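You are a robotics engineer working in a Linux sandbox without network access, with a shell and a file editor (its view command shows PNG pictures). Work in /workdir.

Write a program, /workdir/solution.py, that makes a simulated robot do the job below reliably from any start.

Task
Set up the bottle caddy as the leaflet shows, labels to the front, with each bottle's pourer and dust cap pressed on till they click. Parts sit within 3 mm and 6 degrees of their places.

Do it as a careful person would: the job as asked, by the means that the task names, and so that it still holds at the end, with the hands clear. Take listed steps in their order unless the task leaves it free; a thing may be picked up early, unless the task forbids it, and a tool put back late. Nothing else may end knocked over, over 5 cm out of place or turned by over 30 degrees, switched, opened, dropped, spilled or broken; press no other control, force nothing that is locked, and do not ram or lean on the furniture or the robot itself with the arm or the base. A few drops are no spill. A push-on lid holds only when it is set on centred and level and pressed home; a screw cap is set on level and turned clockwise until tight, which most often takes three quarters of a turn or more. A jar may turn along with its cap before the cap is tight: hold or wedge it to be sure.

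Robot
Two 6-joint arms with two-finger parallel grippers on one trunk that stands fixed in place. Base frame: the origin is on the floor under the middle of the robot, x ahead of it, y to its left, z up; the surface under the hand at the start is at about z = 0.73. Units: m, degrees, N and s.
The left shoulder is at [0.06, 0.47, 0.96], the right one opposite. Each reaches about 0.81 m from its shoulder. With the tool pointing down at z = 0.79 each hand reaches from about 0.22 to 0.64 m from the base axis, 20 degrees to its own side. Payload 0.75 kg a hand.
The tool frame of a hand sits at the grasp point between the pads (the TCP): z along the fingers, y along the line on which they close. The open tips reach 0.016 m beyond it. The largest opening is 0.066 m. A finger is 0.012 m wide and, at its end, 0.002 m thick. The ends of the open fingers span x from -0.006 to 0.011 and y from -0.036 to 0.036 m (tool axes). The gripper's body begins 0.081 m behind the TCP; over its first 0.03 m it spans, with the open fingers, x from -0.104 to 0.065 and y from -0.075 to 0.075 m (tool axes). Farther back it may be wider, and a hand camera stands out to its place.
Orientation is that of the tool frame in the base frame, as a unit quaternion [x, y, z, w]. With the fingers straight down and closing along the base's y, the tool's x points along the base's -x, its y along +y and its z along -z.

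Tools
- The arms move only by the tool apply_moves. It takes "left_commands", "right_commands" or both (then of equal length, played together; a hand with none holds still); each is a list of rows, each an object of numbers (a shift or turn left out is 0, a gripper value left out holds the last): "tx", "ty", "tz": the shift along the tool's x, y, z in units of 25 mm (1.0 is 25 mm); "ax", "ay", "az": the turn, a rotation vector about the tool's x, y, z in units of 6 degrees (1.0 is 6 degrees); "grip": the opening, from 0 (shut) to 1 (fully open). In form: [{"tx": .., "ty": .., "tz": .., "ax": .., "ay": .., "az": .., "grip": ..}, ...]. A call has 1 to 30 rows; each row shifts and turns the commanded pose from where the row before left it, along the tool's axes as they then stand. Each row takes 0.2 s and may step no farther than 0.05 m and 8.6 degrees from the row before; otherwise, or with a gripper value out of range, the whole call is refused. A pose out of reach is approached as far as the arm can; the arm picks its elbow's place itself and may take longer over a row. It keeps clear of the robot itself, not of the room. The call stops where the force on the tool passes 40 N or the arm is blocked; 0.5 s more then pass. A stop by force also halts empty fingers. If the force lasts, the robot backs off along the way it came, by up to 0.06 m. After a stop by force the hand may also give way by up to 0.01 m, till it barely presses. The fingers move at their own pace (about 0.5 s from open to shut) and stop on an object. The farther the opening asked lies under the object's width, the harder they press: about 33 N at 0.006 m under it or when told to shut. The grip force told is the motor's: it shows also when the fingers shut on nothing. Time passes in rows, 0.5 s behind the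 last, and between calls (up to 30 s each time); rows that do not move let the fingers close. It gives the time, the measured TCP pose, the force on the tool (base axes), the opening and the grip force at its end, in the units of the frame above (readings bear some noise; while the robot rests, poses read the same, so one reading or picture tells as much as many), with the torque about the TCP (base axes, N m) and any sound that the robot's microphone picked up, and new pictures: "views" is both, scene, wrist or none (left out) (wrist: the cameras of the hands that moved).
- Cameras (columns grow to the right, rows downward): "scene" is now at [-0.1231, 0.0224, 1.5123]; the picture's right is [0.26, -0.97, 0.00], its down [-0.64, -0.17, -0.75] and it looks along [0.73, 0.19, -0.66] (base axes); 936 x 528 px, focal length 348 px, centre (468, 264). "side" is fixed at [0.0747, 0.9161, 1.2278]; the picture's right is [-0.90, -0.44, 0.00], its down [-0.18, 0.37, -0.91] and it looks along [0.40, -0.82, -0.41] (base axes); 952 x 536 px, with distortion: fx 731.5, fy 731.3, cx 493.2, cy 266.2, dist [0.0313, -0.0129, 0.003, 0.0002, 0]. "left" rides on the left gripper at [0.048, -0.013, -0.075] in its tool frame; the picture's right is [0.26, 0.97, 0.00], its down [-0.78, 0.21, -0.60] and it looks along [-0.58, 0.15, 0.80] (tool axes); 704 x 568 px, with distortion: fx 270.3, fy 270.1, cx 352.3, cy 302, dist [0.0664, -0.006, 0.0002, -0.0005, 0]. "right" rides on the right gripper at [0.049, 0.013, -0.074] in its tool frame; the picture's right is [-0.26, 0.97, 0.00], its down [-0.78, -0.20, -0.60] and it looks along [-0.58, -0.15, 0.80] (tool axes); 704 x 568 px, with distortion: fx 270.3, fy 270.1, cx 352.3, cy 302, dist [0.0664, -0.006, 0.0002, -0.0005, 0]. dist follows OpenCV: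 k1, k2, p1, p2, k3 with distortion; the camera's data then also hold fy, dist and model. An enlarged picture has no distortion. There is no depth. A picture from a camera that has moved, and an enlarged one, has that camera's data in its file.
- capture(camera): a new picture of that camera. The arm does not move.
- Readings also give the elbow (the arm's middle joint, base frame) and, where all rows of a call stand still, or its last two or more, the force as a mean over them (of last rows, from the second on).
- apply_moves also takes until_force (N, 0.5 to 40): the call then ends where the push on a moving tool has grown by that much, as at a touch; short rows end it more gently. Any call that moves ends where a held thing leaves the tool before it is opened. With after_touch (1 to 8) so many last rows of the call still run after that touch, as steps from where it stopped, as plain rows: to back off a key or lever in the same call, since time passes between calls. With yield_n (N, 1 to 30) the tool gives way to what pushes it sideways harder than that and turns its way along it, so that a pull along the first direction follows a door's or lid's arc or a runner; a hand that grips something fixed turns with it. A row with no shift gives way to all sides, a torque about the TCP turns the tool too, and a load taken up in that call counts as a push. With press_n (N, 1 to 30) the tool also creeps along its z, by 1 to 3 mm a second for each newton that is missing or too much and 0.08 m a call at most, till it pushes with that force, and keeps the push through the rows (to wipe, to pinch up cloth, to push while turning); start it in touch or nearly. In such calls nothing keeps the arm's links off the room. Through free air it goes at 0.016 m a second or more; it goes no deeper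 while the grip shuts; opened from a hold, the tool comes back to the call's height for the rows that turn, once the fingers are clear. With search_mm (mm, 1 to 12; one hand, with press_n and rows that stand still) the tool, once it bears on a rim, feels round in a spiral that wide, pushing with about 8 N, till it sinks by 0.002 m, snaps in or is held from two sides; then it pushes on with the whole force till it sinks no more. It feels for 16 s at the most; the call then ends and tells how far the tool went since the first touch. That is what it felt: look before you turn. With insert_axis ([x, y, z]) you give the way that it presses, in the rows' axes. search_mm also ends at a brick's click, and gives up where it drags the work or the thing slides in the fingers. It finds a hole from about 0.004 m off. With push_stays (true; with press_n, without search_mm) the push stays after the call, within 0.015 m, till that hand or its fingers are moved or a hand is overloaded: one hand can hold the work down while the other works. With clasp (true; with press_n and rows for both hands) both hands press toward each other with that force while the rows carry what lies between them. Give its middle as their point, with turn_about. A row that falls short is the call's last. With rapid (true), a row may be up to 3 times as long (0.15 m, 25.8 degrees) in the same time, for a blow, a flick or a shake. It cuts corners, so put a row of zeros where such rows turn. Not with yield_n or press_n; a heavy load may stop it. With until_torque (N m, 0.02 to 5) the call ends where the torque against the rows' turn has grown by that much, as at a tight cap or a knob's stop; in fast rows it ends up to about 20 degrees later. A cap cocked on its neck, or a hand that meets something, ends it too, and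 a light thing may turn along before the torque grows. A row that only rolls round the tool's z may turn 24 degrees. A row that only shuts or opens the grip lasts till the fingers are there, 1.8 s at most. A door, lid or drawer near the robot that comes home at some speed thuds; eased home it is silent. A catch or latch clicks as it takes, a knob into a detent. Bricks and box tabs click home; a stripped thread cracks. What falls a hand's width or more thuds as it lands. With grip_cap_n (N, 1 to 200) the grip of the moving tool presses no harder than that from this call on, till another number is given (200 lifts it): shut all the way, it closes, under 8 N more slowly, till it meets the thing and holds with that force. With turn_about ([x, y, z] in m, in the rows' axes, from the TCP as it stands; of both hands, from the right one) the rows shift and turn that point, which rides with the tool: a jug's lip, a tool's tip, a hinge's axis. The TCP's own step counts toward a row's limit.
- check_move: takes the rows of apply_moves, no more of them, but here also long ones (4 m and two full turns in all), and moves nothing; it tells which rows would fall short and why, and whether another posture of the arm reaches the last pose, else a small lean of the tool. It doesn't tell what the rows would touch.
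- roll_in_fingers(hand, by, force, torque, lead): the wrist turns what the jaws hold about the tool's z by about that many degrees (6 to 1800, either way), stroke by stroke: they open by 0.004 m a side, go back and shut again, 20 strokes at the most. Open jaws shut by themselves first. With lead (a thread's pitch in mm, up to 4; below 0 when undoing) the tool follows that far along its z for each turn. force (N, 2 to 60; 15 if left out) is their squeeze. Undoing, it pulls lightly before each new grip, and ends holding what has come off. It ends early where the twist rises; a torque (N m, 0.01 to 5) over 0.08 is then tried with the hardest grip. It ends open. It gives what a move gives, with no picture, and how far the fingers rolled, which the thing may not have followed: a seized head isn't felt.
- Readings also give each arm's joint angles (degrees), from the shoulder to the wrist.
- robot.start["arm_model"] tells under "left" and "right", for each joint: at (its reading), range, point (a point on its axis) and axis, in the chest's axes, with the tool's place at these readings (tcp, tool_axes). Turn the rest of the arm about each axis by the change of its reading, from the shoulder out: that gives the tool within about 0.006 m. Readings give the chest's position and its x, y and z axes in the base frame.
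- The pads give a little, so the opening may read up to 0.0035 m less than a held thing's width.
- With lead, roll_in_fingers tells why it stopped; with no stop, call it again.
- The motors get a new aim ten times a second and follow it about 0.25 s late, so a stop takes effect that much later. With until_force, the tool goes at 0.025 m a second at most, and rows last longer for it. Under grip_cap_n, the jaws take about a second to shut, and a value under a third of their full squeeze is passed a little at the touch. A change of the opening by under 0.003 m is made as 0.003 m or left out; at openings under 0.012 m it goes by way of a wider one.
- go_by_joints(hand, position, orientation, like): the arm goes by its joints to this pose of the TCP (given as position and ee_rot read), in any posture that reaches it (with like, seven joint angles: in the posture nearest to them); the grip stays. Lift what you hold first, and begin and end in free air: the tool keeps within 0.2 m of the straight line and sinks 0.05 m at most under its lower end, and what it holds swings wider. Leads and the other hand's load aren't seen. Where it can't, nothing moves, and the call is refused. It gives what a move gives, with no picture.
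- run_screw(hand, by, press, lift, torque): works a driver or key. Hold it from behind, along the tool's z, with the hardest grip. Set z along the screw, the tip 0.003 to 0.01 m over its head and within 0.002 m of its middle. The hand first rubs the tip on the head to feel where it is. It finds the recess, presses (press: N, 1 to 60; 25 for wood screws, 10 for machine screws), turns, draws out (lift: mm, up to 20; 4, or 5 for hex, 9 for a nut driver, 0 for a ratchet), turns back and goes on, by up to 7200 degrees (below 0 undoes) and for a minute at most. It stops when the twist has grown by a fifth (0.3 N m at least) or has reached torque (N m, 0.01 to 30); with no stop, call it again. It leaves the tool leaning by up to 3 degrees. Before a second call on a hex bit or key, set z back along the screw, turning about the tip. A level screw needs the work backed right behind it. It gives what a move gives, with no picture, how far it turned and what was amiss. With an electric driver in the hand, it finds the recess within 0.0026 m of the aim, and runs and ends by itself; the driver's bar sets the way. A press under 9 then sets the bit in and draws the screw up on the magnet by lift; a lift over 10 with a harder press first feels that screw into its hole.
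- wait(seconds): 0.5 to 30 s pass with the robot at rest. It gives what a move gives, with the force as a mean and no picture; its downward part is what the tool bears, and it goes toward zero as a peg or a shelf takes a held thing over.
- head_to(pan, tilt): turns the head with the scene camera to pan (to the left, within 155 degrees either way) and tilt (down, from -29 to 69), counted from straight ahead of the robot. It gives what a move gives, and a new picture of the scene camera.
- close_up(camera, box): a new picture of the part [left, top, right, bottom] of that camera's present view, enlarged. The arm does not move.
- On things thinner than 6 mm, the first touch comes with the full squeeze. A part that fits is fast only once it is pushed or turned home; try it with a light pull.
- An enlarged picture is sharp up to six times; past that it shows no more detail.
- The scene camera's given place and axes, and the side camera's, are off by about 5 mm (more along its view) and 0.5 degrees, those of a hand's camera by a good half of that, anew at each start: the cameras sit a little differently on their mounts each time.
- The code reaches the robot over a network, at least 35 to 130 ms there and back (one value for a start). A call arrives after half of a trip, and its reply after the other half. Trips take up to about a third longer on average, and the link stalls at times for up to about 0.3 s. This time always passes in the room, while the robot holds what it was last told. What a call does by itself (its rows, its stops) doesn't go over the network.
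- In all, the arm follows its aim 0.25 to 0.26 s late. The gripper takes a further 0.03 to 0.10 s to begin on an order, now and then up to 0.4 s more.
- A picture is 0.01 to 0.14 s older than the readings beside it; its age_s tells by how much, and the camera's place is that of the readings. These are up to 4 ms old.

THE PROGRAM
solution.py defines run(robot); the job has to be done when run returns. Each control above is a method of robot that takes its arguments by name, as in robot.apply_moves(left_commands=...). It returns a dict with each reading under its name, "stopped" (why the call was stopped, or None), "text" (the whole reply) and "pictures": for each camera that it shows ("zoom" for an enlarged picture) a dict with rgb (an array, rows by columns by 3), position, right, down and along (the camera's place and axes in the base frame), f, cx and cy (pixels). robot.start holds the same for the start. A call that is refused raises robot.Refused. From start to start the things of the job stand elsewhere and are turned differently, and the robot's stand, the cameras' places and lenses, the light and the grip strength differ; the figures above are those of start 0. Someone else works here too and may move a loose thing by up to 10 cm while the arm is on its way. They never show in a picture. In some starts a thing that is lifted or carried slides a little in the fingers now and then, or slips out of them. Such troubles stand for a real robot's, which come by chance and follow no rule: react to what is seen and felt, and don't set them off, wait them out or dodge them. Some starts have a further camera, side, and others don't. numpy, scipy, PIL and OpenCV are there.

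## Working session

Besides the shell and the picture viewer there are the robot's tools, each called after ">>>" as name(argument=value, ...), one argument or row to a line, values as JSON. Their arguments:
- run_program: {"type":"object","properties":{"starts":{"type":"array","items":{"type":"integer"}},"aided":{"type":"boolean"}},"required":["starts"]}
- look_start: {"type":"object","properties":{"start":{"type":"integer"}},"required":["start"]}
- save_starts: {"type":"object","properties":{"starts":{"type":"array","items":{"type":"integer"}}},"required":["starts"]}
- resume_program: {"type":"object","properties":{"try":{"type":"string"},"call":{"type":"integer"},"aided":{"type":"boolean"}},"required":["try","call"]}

Start 0 reads:
time_s: 0.0
left_position: [0.3956, 0.2975, 1.0059]
left_ee_rot: [0.001, 1.0, 0.003, -0.005]
left_force: [0.4, -0.9, -0.3]
left_moment: [-0.02, 0.02, 0.0]
left_finger_gap: 0.066
left_grasp_force: 0.2
left_joint angles: [27.2, 4.6, 0.0, 94.7, 0.0, 81.4, 27.0]
left_elbow: [0.1339, 0.4319, 1.2541]
right_position: [0.2881, -0.0349, 1.0694]
right_ee_rot: [0.0, 1.0, -0.006, -0.003]
right_force: [-0.3, 0.2, 0.2]
right_moment: [-0.04, 0.03, 0.0]
right_finger_gap: 0.066
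right_grasp_force: 0.1
right_joint angles: [62.3, 31.1, 0.0, 42.9, 0.0, 106.8, 62.3]
right_elbow: [0.156, -0.288, 1.1861]
chest position: [-0.0, -0.0001, 0.9601]
chest axes: [[1.0, 0.0, 0.0], [0.0, 1.0, 0.0], [0.0, 0.0, 1.0]]
head pan, tilt: [15.0, 41.1]
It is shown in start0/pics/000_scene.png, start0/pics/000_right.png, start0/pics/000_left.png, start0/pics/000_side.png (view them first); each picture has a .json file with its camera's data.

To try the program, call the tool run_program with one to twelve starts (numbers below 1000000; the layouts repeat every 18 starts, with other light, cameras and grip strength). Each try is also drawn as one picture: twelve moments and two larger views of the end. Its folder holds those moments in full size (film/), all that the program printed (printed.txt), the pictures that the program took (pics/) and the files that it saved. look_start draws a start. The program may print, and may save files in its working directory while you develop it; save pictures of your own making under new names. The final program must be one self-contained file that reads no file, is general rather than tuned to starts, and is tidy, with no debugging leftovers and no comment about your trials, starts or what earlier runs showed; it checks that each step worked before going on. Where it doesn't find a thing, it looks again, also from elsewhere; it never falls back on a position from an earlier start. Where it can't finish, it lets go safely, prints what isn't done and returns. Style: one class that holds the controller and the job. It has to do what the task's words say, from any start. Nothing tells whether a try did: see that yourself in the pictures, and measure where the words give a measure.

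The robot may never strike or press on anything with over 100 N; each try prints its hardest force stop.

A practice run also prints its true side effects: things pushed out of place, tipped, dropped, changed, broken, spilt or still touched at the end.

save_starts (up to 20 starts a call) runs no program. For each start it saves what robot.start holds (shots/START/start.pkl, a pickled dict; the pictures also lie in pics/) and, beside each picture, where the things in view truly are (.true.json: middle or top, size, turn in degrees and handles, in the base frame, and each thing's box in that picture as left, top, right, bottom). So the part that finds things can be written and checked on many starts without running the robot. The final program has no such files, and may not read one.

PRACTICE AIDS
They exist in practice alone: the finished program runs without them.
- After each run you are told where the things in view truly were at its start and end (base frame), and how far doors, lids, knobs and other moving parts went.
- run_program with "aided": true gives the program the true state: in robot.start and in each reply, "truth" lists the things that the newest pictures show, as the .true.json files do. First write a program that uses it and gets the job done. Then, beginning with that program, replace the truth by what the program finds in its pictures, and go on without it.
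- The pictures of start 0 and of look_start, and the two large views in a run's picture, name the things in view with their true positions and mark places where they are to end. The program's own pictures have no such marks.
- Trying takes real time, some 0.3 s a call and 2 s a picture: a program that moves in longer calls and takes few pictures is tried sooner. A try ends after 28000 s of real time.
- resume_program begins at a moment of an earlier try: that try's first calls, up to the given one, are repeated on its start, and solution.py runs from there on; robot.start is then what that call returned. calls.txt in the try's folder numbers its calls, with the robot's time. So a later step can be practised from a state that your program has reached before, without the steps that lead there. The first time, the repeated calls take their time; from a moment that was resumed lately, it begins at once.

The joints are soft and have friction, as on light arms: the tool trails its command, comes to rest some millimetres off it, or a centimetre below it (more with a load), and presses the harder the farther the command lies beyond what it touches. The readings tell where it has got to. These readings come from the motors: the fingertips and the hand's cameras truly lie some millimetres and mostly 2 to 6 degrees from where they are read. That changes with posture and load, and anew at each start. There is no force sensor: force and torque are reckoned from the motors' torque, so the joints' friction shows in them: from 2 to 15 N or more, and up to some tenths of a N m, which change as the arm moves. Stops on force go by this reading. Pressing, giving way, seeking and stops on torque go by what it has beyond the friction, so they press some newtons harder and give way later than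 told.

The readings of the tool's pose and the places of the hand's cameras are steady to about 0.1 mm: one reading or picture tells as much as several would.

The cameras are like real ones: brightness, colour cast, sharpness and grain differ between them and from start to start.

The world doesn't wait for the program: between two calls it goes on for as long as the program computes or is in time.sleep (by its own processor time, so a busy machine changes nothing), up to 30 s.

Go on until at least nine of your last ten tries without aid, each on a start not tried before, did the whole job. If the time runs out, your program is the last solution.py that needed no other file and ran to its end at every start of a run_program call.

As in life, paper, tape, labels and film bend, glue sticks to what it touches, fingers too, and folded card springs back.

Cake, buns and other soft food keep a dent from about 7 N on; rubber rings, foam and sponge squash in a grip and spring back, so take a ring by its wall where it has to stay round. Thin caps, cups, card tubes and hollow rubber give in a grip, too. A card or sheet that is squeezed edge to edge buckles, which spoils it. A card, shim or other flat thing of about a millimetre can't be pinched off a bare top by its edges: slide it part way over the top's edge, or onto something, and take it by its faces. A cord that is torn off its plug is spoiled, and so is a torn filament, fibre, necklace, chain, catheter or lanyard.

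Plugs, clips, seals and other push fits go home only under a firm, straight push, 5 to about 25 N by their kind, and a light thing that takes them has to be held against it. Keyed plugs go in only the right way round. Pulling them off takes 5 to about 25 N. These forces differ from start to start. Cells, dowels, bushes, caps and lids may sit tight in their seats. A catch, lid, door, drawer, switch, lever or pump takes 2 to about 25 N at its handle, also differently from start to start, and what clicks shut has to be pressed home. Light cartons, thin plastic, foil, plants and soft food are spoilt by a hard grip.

```bash
cd /workdir; ls -laR . | head -50; cat start0/pics/*.json; nproc; free -g
```

```text
.:
total 16
drwxr-xr-x  4 agent agent 4096 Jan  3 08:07 .
drwxr-xr-x 22 root  root  4096 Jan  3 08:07 ..
drwxr-xr-x  2 agent agent 4096 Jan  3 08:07 pics
drwxr-xr-x  3 agent agent 4096 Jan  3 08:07 start0

./pics:
total 8
drwxr-xr-x 2 agent agent 4096 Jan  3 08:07 .
drwxr-xr-x 4 agent agent 4096 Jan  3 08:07 ..

./start0:
total 12
drwxr-xr-x 3 agent agent 4096 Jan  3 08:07 .
drwxr-xr-x 4 agent agent 4096 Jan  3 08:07 ..
drwxr-xr-x 2 agent agent 4096 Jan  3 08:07 pics

./start0/pics:
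total 2356
drwxr-xr-x 2 agent agent   4096 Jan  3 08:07 .
drwxr-xr-x 3 agent agent   4096 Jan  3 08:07 ..
-rw-r--r-- 1 agent agent    272 Jan  1  1970 000_left.json
-rw-r--r-- 1 agent agent 563400 Jan  1  1970 000_left.png
-rw-r--r-- 1 agent agent    278 Jan  1  1970 000_right.json
-rw-r--r-- 1 agent agent 426406 Jan  1  1970 000_right.png
-rw-r--r-- 1 agent agent    199 Jan  1  1970 000_scene.json
-rw-r--r-- 1 agent agent 579115 Jan  1  1970 000_scene.png
-rw-r--r-- 1 agent agent    276 Jan  1  1970 000_side.json
-rw-r--r-- 1 agent agent 807946 Jan  1  1970 000_side.png
{"position": [0.3483, 0.283, 1.081], "right": [-0.2549, 0.967, 0.0082], "down": [0.7814, 0.2009, 0.5907], "along": [0.5696, 0.157, -0.8068], "f": 270.3, "cx": 352.3, "cy": 302.0, "fy": 270.1, "dist": [0.0664, -0.006, 0.0002, -0.0005, 0], "model": "radial", "age_s": 0.032}{"position": [0.2402, -0.0195, 1.1439], "right": [0.2556, 0.9667, -0.0122], "down": [0.7788, -0.1984, 0.5952], "along": [0.573, -0.1616, -0.8035], "f": 270.3, "cx": 352.3, "cy": 302.0, "fy": 270.1, "dist": [0.0664, -0.006, 0.0002, -0.0005, 0], "model": "radial", "age_s": 0.027}{"position": [-0.1231, 0.0224, 1.5123], "right": [0.2581, -0.9661, 0.0], "down": [-0.6355, -0.1698, -0.7532], "along": [0.7277, 0.1944, -0.6578], "f": 347.7, "cx": 468.0, "cy": 264.0, "age_s": 0.023}{"position": [0.0747, 0.9161, 1.2278], "right": [-0.8986, -0.4388, 0.0], "down": [-0.1813, 0.3714, -0.9106], "along": [0.3995, -0.8183, -0.4133], "f": 731.5, "cx": 493.2, "cy": 266.2, "fy": 731.3, "dist": [0.0313, -0.0129, 0.003, 0.0002, 0], "model": "radial", "age_s": 0.069}2
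               total        used        free      shared  buff/cache   available
Mem:               3           0           3           0           0           3
Swap:              0           0           0
```

View /workdir/start0/pics/000_scene.png

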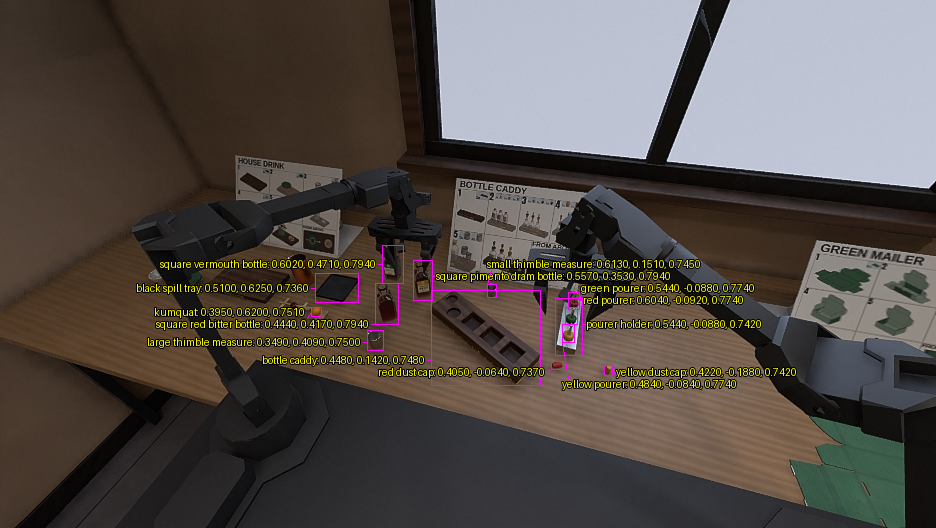

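View /workdir/start0/pics/000_right.png

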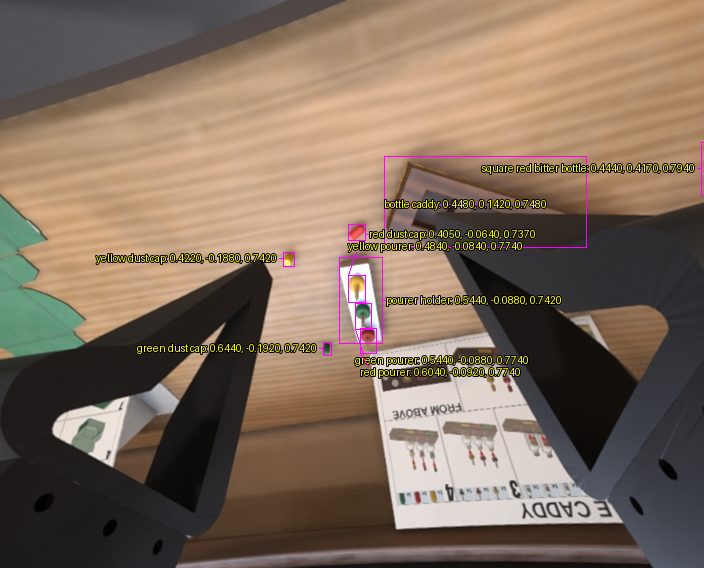

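View /workdir/start0/pics/000_left.png

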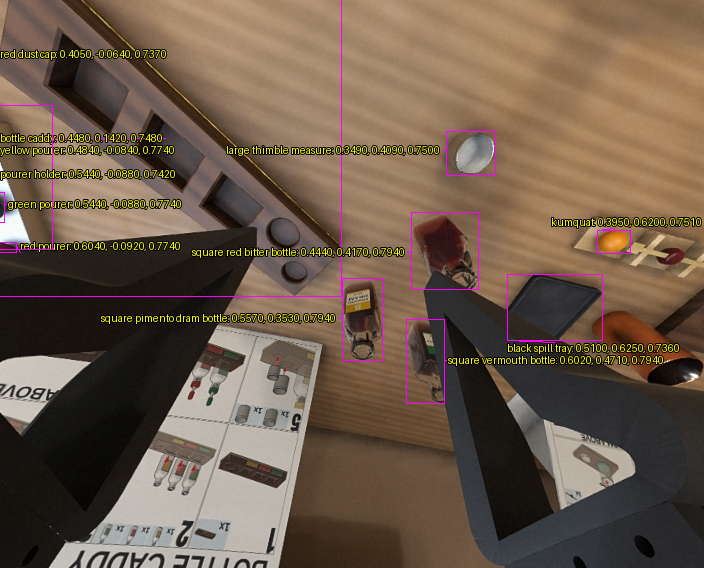

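View /workdir/start0/pics/000_side.png

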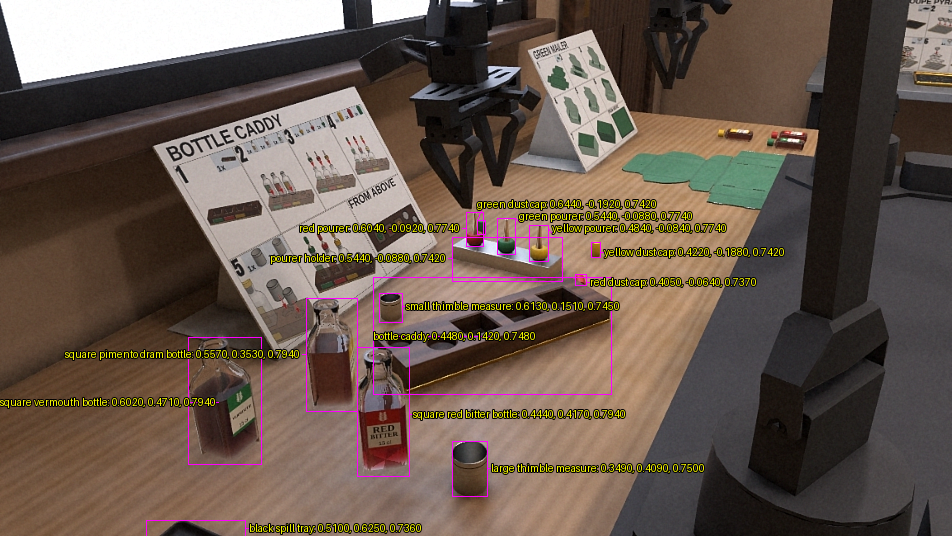

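>>> save_starts(
  starts=[0,1,2,3,4,5,6,7,8,9,10,11,12,13,14,15,16,17],
)

```text
shots/0: start.pkl, pics/000_scene.true.json, pics/000_right.true.json, pics/000_left.true.json, pics/000_side.true.json
shots/1: start.pkl, pics/000_scene.true.json, pics/000_right.true.json, pics/000_left.true.json, pics/000_side.true.json
shots/2: start.pkl, pics/000_scene.true.json, pics/000_right.true.json, pics/000_left.true.json, pics/000_side.true.json
shots/3: start.pkl, pics/000_scene.true.json, pics/000_right.true.json, pics/000_left.true.json, pics/000_side.true.json
shots/4: start.pkl, pics/000_scene.true.json, pics/000_right.true.json, pics/000_left.true.json, pics/000_side.true.json
shots/5: start.pkl, pics/000_scene.true.json, pics/000_right.true.json, pics/000_left.true.json, pics/000_side.true.json
shots/6: start.pkl, pics/000_scene.true.json, pics/000_right.true.json, pics/000_left.true.json, pics/000_side.true.json
shots/7: start.pkl, pics/000_scene.true.json, pics/000_right.true.json, pics/000_left.true.json, pics/000_side.true.json
shots/8: start.pkl, pics/000_scene.true.json, pics/000_right.true.json, pics/000_left.true.json, pics/000_side.true.json
shots/9: start.pkl, pics/000_scene.true.json, pics/000_right.true.json, pics/000_left.true.json, pics/000_side.true.json
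shots/10: start.pkl, pics/000_scene.true.json, pics/000_right.true.json, pics/000_left.true.json, pics/000_side.true.json
shots/11: start.pkl, pics/000_scene.true.json, pics/000_right.true.json, pics/000_left.true.json, pics/000_side.true.json
shots/12: start.pkl, pics/000_scene.true.json, pics/000_right.true.json, pics/000_left.true.json, pics/000_side.true.json
shots/13: start.pkl, pics/000_scene.true.json, pics/000_right.true.json, pics/000_left.true.json, pics/000_side.true.json
shots/14: start.pkl, pics/000_scene.true.json, pics/000_right.true.json, pics/000_left.true.json, pics/000_side.true.json
shots/15: start.pkl, pics/000_scene.true.json, pics/000_right.true.json, pics/000_left.true.json, pics/000_side.true.json
shots/16: start.pkl, pics/000_scene.true.json, pics/000_right.true.json, pics/000_left.true.json, pics/000_side.true.json
shots/17: start.pkl, pics/000_scene.true.json, pics/000_right.true.json, pics/000_left.true.json, pics/000_side.true.json
```

```bash
cd /workdir; ls shots/0 shots/0/pics; cat shots/0/pics/000_scene.true.json; echo; python3 -c "
import pickle
d=pickle.load(open('shots/0/start.pkl','rb'))
for k,v in d.items():
    if k=='pictures':
        for c,p in v.items(): print(c,{a:(b.shape if a=='rgb' else b) for a,b in p.items()})
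    else: print(k,':',v)
"; python3 -V; pip list 2>/dev/null
```

```text
shots/0:
pics
start.pkl

shots/0/pics:
000_left.json
000_left.png
000_left.true.json
000_right.json
000_right.png
000_right.true.json
000_scene.json
000_scene.png
000_scene.true.json
000_side.json
000_side.png
000_side.true.json
{"time_s": 0.0, "things": [{"name": "bottle caddy", "centre": [0.448, 0.142, 0.748], "size": [0.32, 0.09, 0.036], "yaw": 60.0, "tilt": 0, "foot_top_z": [0.73, 0.766], "box": [431, 290, 540, 385]}, {"name": "square vermouth bottle", "centre": [0.602, 0.471, 0.794], "size": [0.046, 0.046, 0.128], "yaw": -88.0, "tilt": 0, "foot_top_z": [0.73, 0.858], "box": [382, 245, 403, 283]}, {"name": "square red bitter bottle", "centre": [0.444, 0.417, 0.794], "size": [0.046, 0.046, 0.128], "yaw": -142.0, "tilt": 0, "foot_top_z": [0.73, 0.858], "box": [375, 283, 398, 324]}, {"name": "square pimento dram bottle", "centre": [0.557, 0.353, 0.794], "size": [0.046, 0.046, 0.128], "yaw": -61.0, "tilt": 0, "foot_top_z": [0.73, 0.858], "box": [413, 260, 432, 300]}, {"name": "large thimble measure", "centre": [0.349, 0.409, 0.75], "size": [0.035, 0.035, 0.04], "yaw": 94.0, "tilt": 0, "foot_top_z": [0.73, 0.77], "box": [367, 330, 383, 350]}, {"name": "small thimble measure", "centre": [0.613, 0.151, 0.745], "size": [0.029, 0.029, 0.031], "yaw": -15.0, "tilt": 0, "foot_top_z": [0.73, 0.761], "box": [487, 284, 496, 297]}, {"name": "green pourer", "centre": [0.544, -0.088, 0.774], "size": [0.029, 0.029, 0.072], "yaw": -94.0, "tilt": 0, "foot_top_z": [0.738, 0.81], "box": [565, 307, 577, 324]}, {"name": "green dust cap", "centre": [0.644, -0.192, 0.742], "size": [0.015, 0.015, 0.024], "yaw": -79.0, "tilt": 0, "foot_top_z": [0.73, 0.754]}, {"name": "red pourer", "centre": [0.604, -0.092, 0.774], "size":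 [0.029, 0.029, 0.072], "yaw": -94.0, "tilt": 0, "foot_top_z": [0.738, 0.81], "box": [568, 292, 579, 309]}, {"name": "red dust cap", "centre": [0.405, -0.064, 0.737], "size": [0.015, 0.015, 0.024], "yaw": 116.0, "tilt": 90, "foot_top_z": [0.73, 0.745], "box": [551, 361, 563, 369]}, {"name": "yellow pourer", "centre": [0.484, -0.084, 0.774], "size": [0.029, 0.029, 0.072], "yaw": -94.0, "tilt": 0, "foot_top_z": [0.738, 0.81], "box": [562, 324, 574, 342]}, {"name": "yellow dust cap", "centre": [0.422, -0.188, 0.742], "size": [0.015, 0.015, 0.024], "yaw": -112.0, "tilt": 0, "foot_top_z": [0.73, 0.754], "box": [604, 365, 612, 375]}, {"name": "kumquat", "centre": [0.395, 0.62, 0.751], "size": [0.026, 0.025, 0.026], "yaw": -90.0, "tilt": 0, "foot_top_z": [0.738, 0.764], "box": [311, 307, 321, 316]}, {"name": "pourer holder", "centre": [0.544, -0.088, 0.742], "size": [0.05, 0.18, 0.024], "yaw": -94.0, "tilt": 0, "foot_top_z": [0.73, 0.754], "box": [555, 298, 582, 355]}, {"name": "black spill tray", "centre": [0.51, 0.625, 0.736], "size": [0.1, 0.1, 0.012], "yaw": -90.0, "tilt": 0, "foot_top_z": [0.73, 0.742], "box": [315, 273, 358, 302]}]}
stopped : None
text : time_s: 0.0
left_position: [0.3956, 0.2975, 1.0059]
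left_ee_rot: [0.001, 1.0, 0.003, -0.005]
left_force: [0.4, -0.9, -0.3]
left_moment: [-0.02, 0.02, 0.0]
left_finger_gap: 0.066
left_grasp_force: 0.2
left_joint angles: [27.2, 4.6, 0.0, 94.7, 0.0, 81.4, 27.0]
left_elbow: [0.1339, 0.4319, 1.2541]
right_position: [0.2881, -0.0349, 1.0694]
right_ee_rot: [0.0, 1.0, -0.006, -0.003]
right_force: [-0.3, 0.2, 0.2]
right_moment: [-0.04, 0.03, 0.0]
right_finger_gap: 0.066
right_grasp_force: 0.1
right_joint angles: [62.3, 31.1, 0.0, 42.9, 0.0, 106.8, 62.3]
right_elbow: [0.156, -0.288, 1.1861]
chest position: [-0.0, -0.0001, 0.9601]
chest axes: [[1.0, 0.0, 0.0], [0.0, 1.0, 0.0], [0.0, 0.0, 1.0]]
head pan, tilt: [15.0, 41.1]
time_s : 0.0
left_position : [0.3956, 0.2975, 1.0059]
left_ee_rot : [0.001, 1.0, 0.003, -0.005]
left_force : [0.4, -0.9, -0.3]
left_moment : [-0.02, 0.02, 0.0]
left_finger_gap : 0.066
left_grasp_force : 0.2
left_joint angles : [27.2, 4.6, 0.0, 94.7, 0.0, 81.4, 27.0]
left_elbow : [0.1339, 0.4319, 1.2541]
right_position : [0.2881, -0.0349, 1.0694]
right_ee_rot : [0.0, 1.0, -0.006, -0.003]
right_force : [-0.3, 0.2, 0.2]
right_moment : [-0.04, 0.03, 0.0]
right_finger_gap : 0.066
right_grasp_force : 0.1
right_joint angles : [62.3, 31.1, 0.0, 42.9, 0.0, 106.8, 62.3]
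right_elbow : [0.156, -0.288, 1.1861]
chest position : [-0.0, -0.0001, 0.9601]
chest axes : [[1.0, 0.0, 0.0], [0.0, 1.0, 0.0], [0.0, 0.0, 1.0]]
head pan, tilt : [15.0, 41.1]
scene {'position': array([-0.1231,  0.0224,  1.5123]), 'right': array([ 0.2581, -0.9661,  0.    ]), 'down': array([-0.6355, -0.1698, -0.7532]), 'along': array([ 0.7277,  0.1944, -0.6578]), 'f': 347.7, 'cx': 468.0, 'cy': 264.0, 'age_s': 0.023, 'rgb': (528, 936, 3)}
right {'position': array([ 0.2402, -0.0195,  1.1439]), 'right': array([ 0.2556,  0.9667, -0.0122]), 'down': array([ 0.7788, -0.1984,  0.5952]), 'along': array([ 0.573 , -0.1616, -0.8035]), 'f': 270.3, 'cx': 352.3, 'cy': 302.0, 'fy': 270.1, 'dist': array([ 0.0664, -0.006 ,  0.0002, -0.0005,  0.    ]), 'model': 'radial', 'age_s': 0.027, 'rgb': (568, 704, 3)}
left {'position': array([0.3483, 0.283 , 1.081 ]), 'right': array([-0.2549,  0.967 ,  0.0082]), 'down': array([0.7814, 0.2009, 0.5907]), 'along': array([ 0.5696,  0.157 , -0.8068]), 'f': 270.3, 'cx': 352.3, 'cy': 302.0, 'fy': 270.1, 'dist': array([ 0.0664, -0.006 ,  0.0002, -0.0005,  0.    ]), 'model': 'radial', 'age_s': 0.032, 'rgb': (568, 704, 3)}
side {'position': array([0.0747, 0.9161, 1.2278]), 'right': array([-0.8986, -0.4388,  0.    ]), 'down': array([-0.1813,  0.3714, -0.9106]), 'along': array([ 0.3995, -0.8183, -0.4133]), 'f': 731.5, 'cx': 493.2, 'cy': 266.2, 'fy': 731.3, 'dist': array([ 0.0313, -0.0129,  0.003 ,  0.0002,  0.    ]), 'model': 'radial', 'age_s': 0.069, 'rgb': (536, 952, 3)}
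arm_model : {'left': {'at': [27.18, 4.65, 0.0, 94.65, 0.03, 81.43, 27.04], 'range': [[-175.0, 175.0], [-104.0, 70.0], [0.0, 0.0], [2.0, 178.0], [-175.0, 175.0], [-105.0, 126.0], [-175.0, 175.0]], 'point': [[0.06, 0.47, -0.048], [0.06, 0.47, 0.0], [0.06, 0.47, 0.0], [0.1344, 0.4318, 0.2942], [0.31, 0.3416, 0.2619], [0.3978, 0.2965, 0.2457], [0.3966, 0.2971, 0.141]], 'axis': [[0.0, 0.0, -1.0], [0.4568, 0.8896, 0.0], [0.0, 0.0, 0.0], [0.4568, 0.8896, 0.0], [-0.8779, 0.4508, 0.1616], [0.4567, 0.8896, -0.0005], [0.0115, -0.0054, 0.9999]], 'slides': [False, False, False, False, False, False, False], 'tcp': [0.3956, 0.2976, 0.046], 'tool_axes': [[-0.9999, 0.0015, 0.0107], [0.0016, 1.0, 0.0053], [-0.0107, 0.0054, -0.9999]]}, 'right': {'at': [62.34, 31.08, 0.0, 42.9, 0.01, 106.84, 62.27], 'range': [[-175.0, 175.0], [-104.0, 70.0], [0.0, 0.0], [2.0, 178.0], [-175.0, 175.0], [-105.0, 126.0], [-175.0, 175.0]], 'point': [[0.06, -0.47, -0.0481], [0.06, -0.47, 0.0], [0.06, -0.47, 0.0], [0.1556, -0.2877, 0.2262], [0.2448, -0.1174, 0.2814], [0.2895, -0.0323, 0.309], [0.2887, -0.0336, 0.2043]], 'axis': [[0.0, 0.0, 1.0], [-0.8857, 0.4643, 0.0], [0.0, 0.0, 0.0], [-0.8857, 0.4643, 0.0], [0.4463, 0.8513, 0.2761], [-0.8857, 0.4643, 0.0002], [-0.0068, -0.0125, -0.9999]], 'slides': [False, False, False, False, False, False, False], 'tcp': [0.2882, -0.0348, 0.1093], 'tool_axes': [[-1.0, -0.0003, 0.006], [-0.0004, 0.9999, -0.0125], [-0.006, -0.0125, -0.9999]]}}
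Python 3.13.15
```

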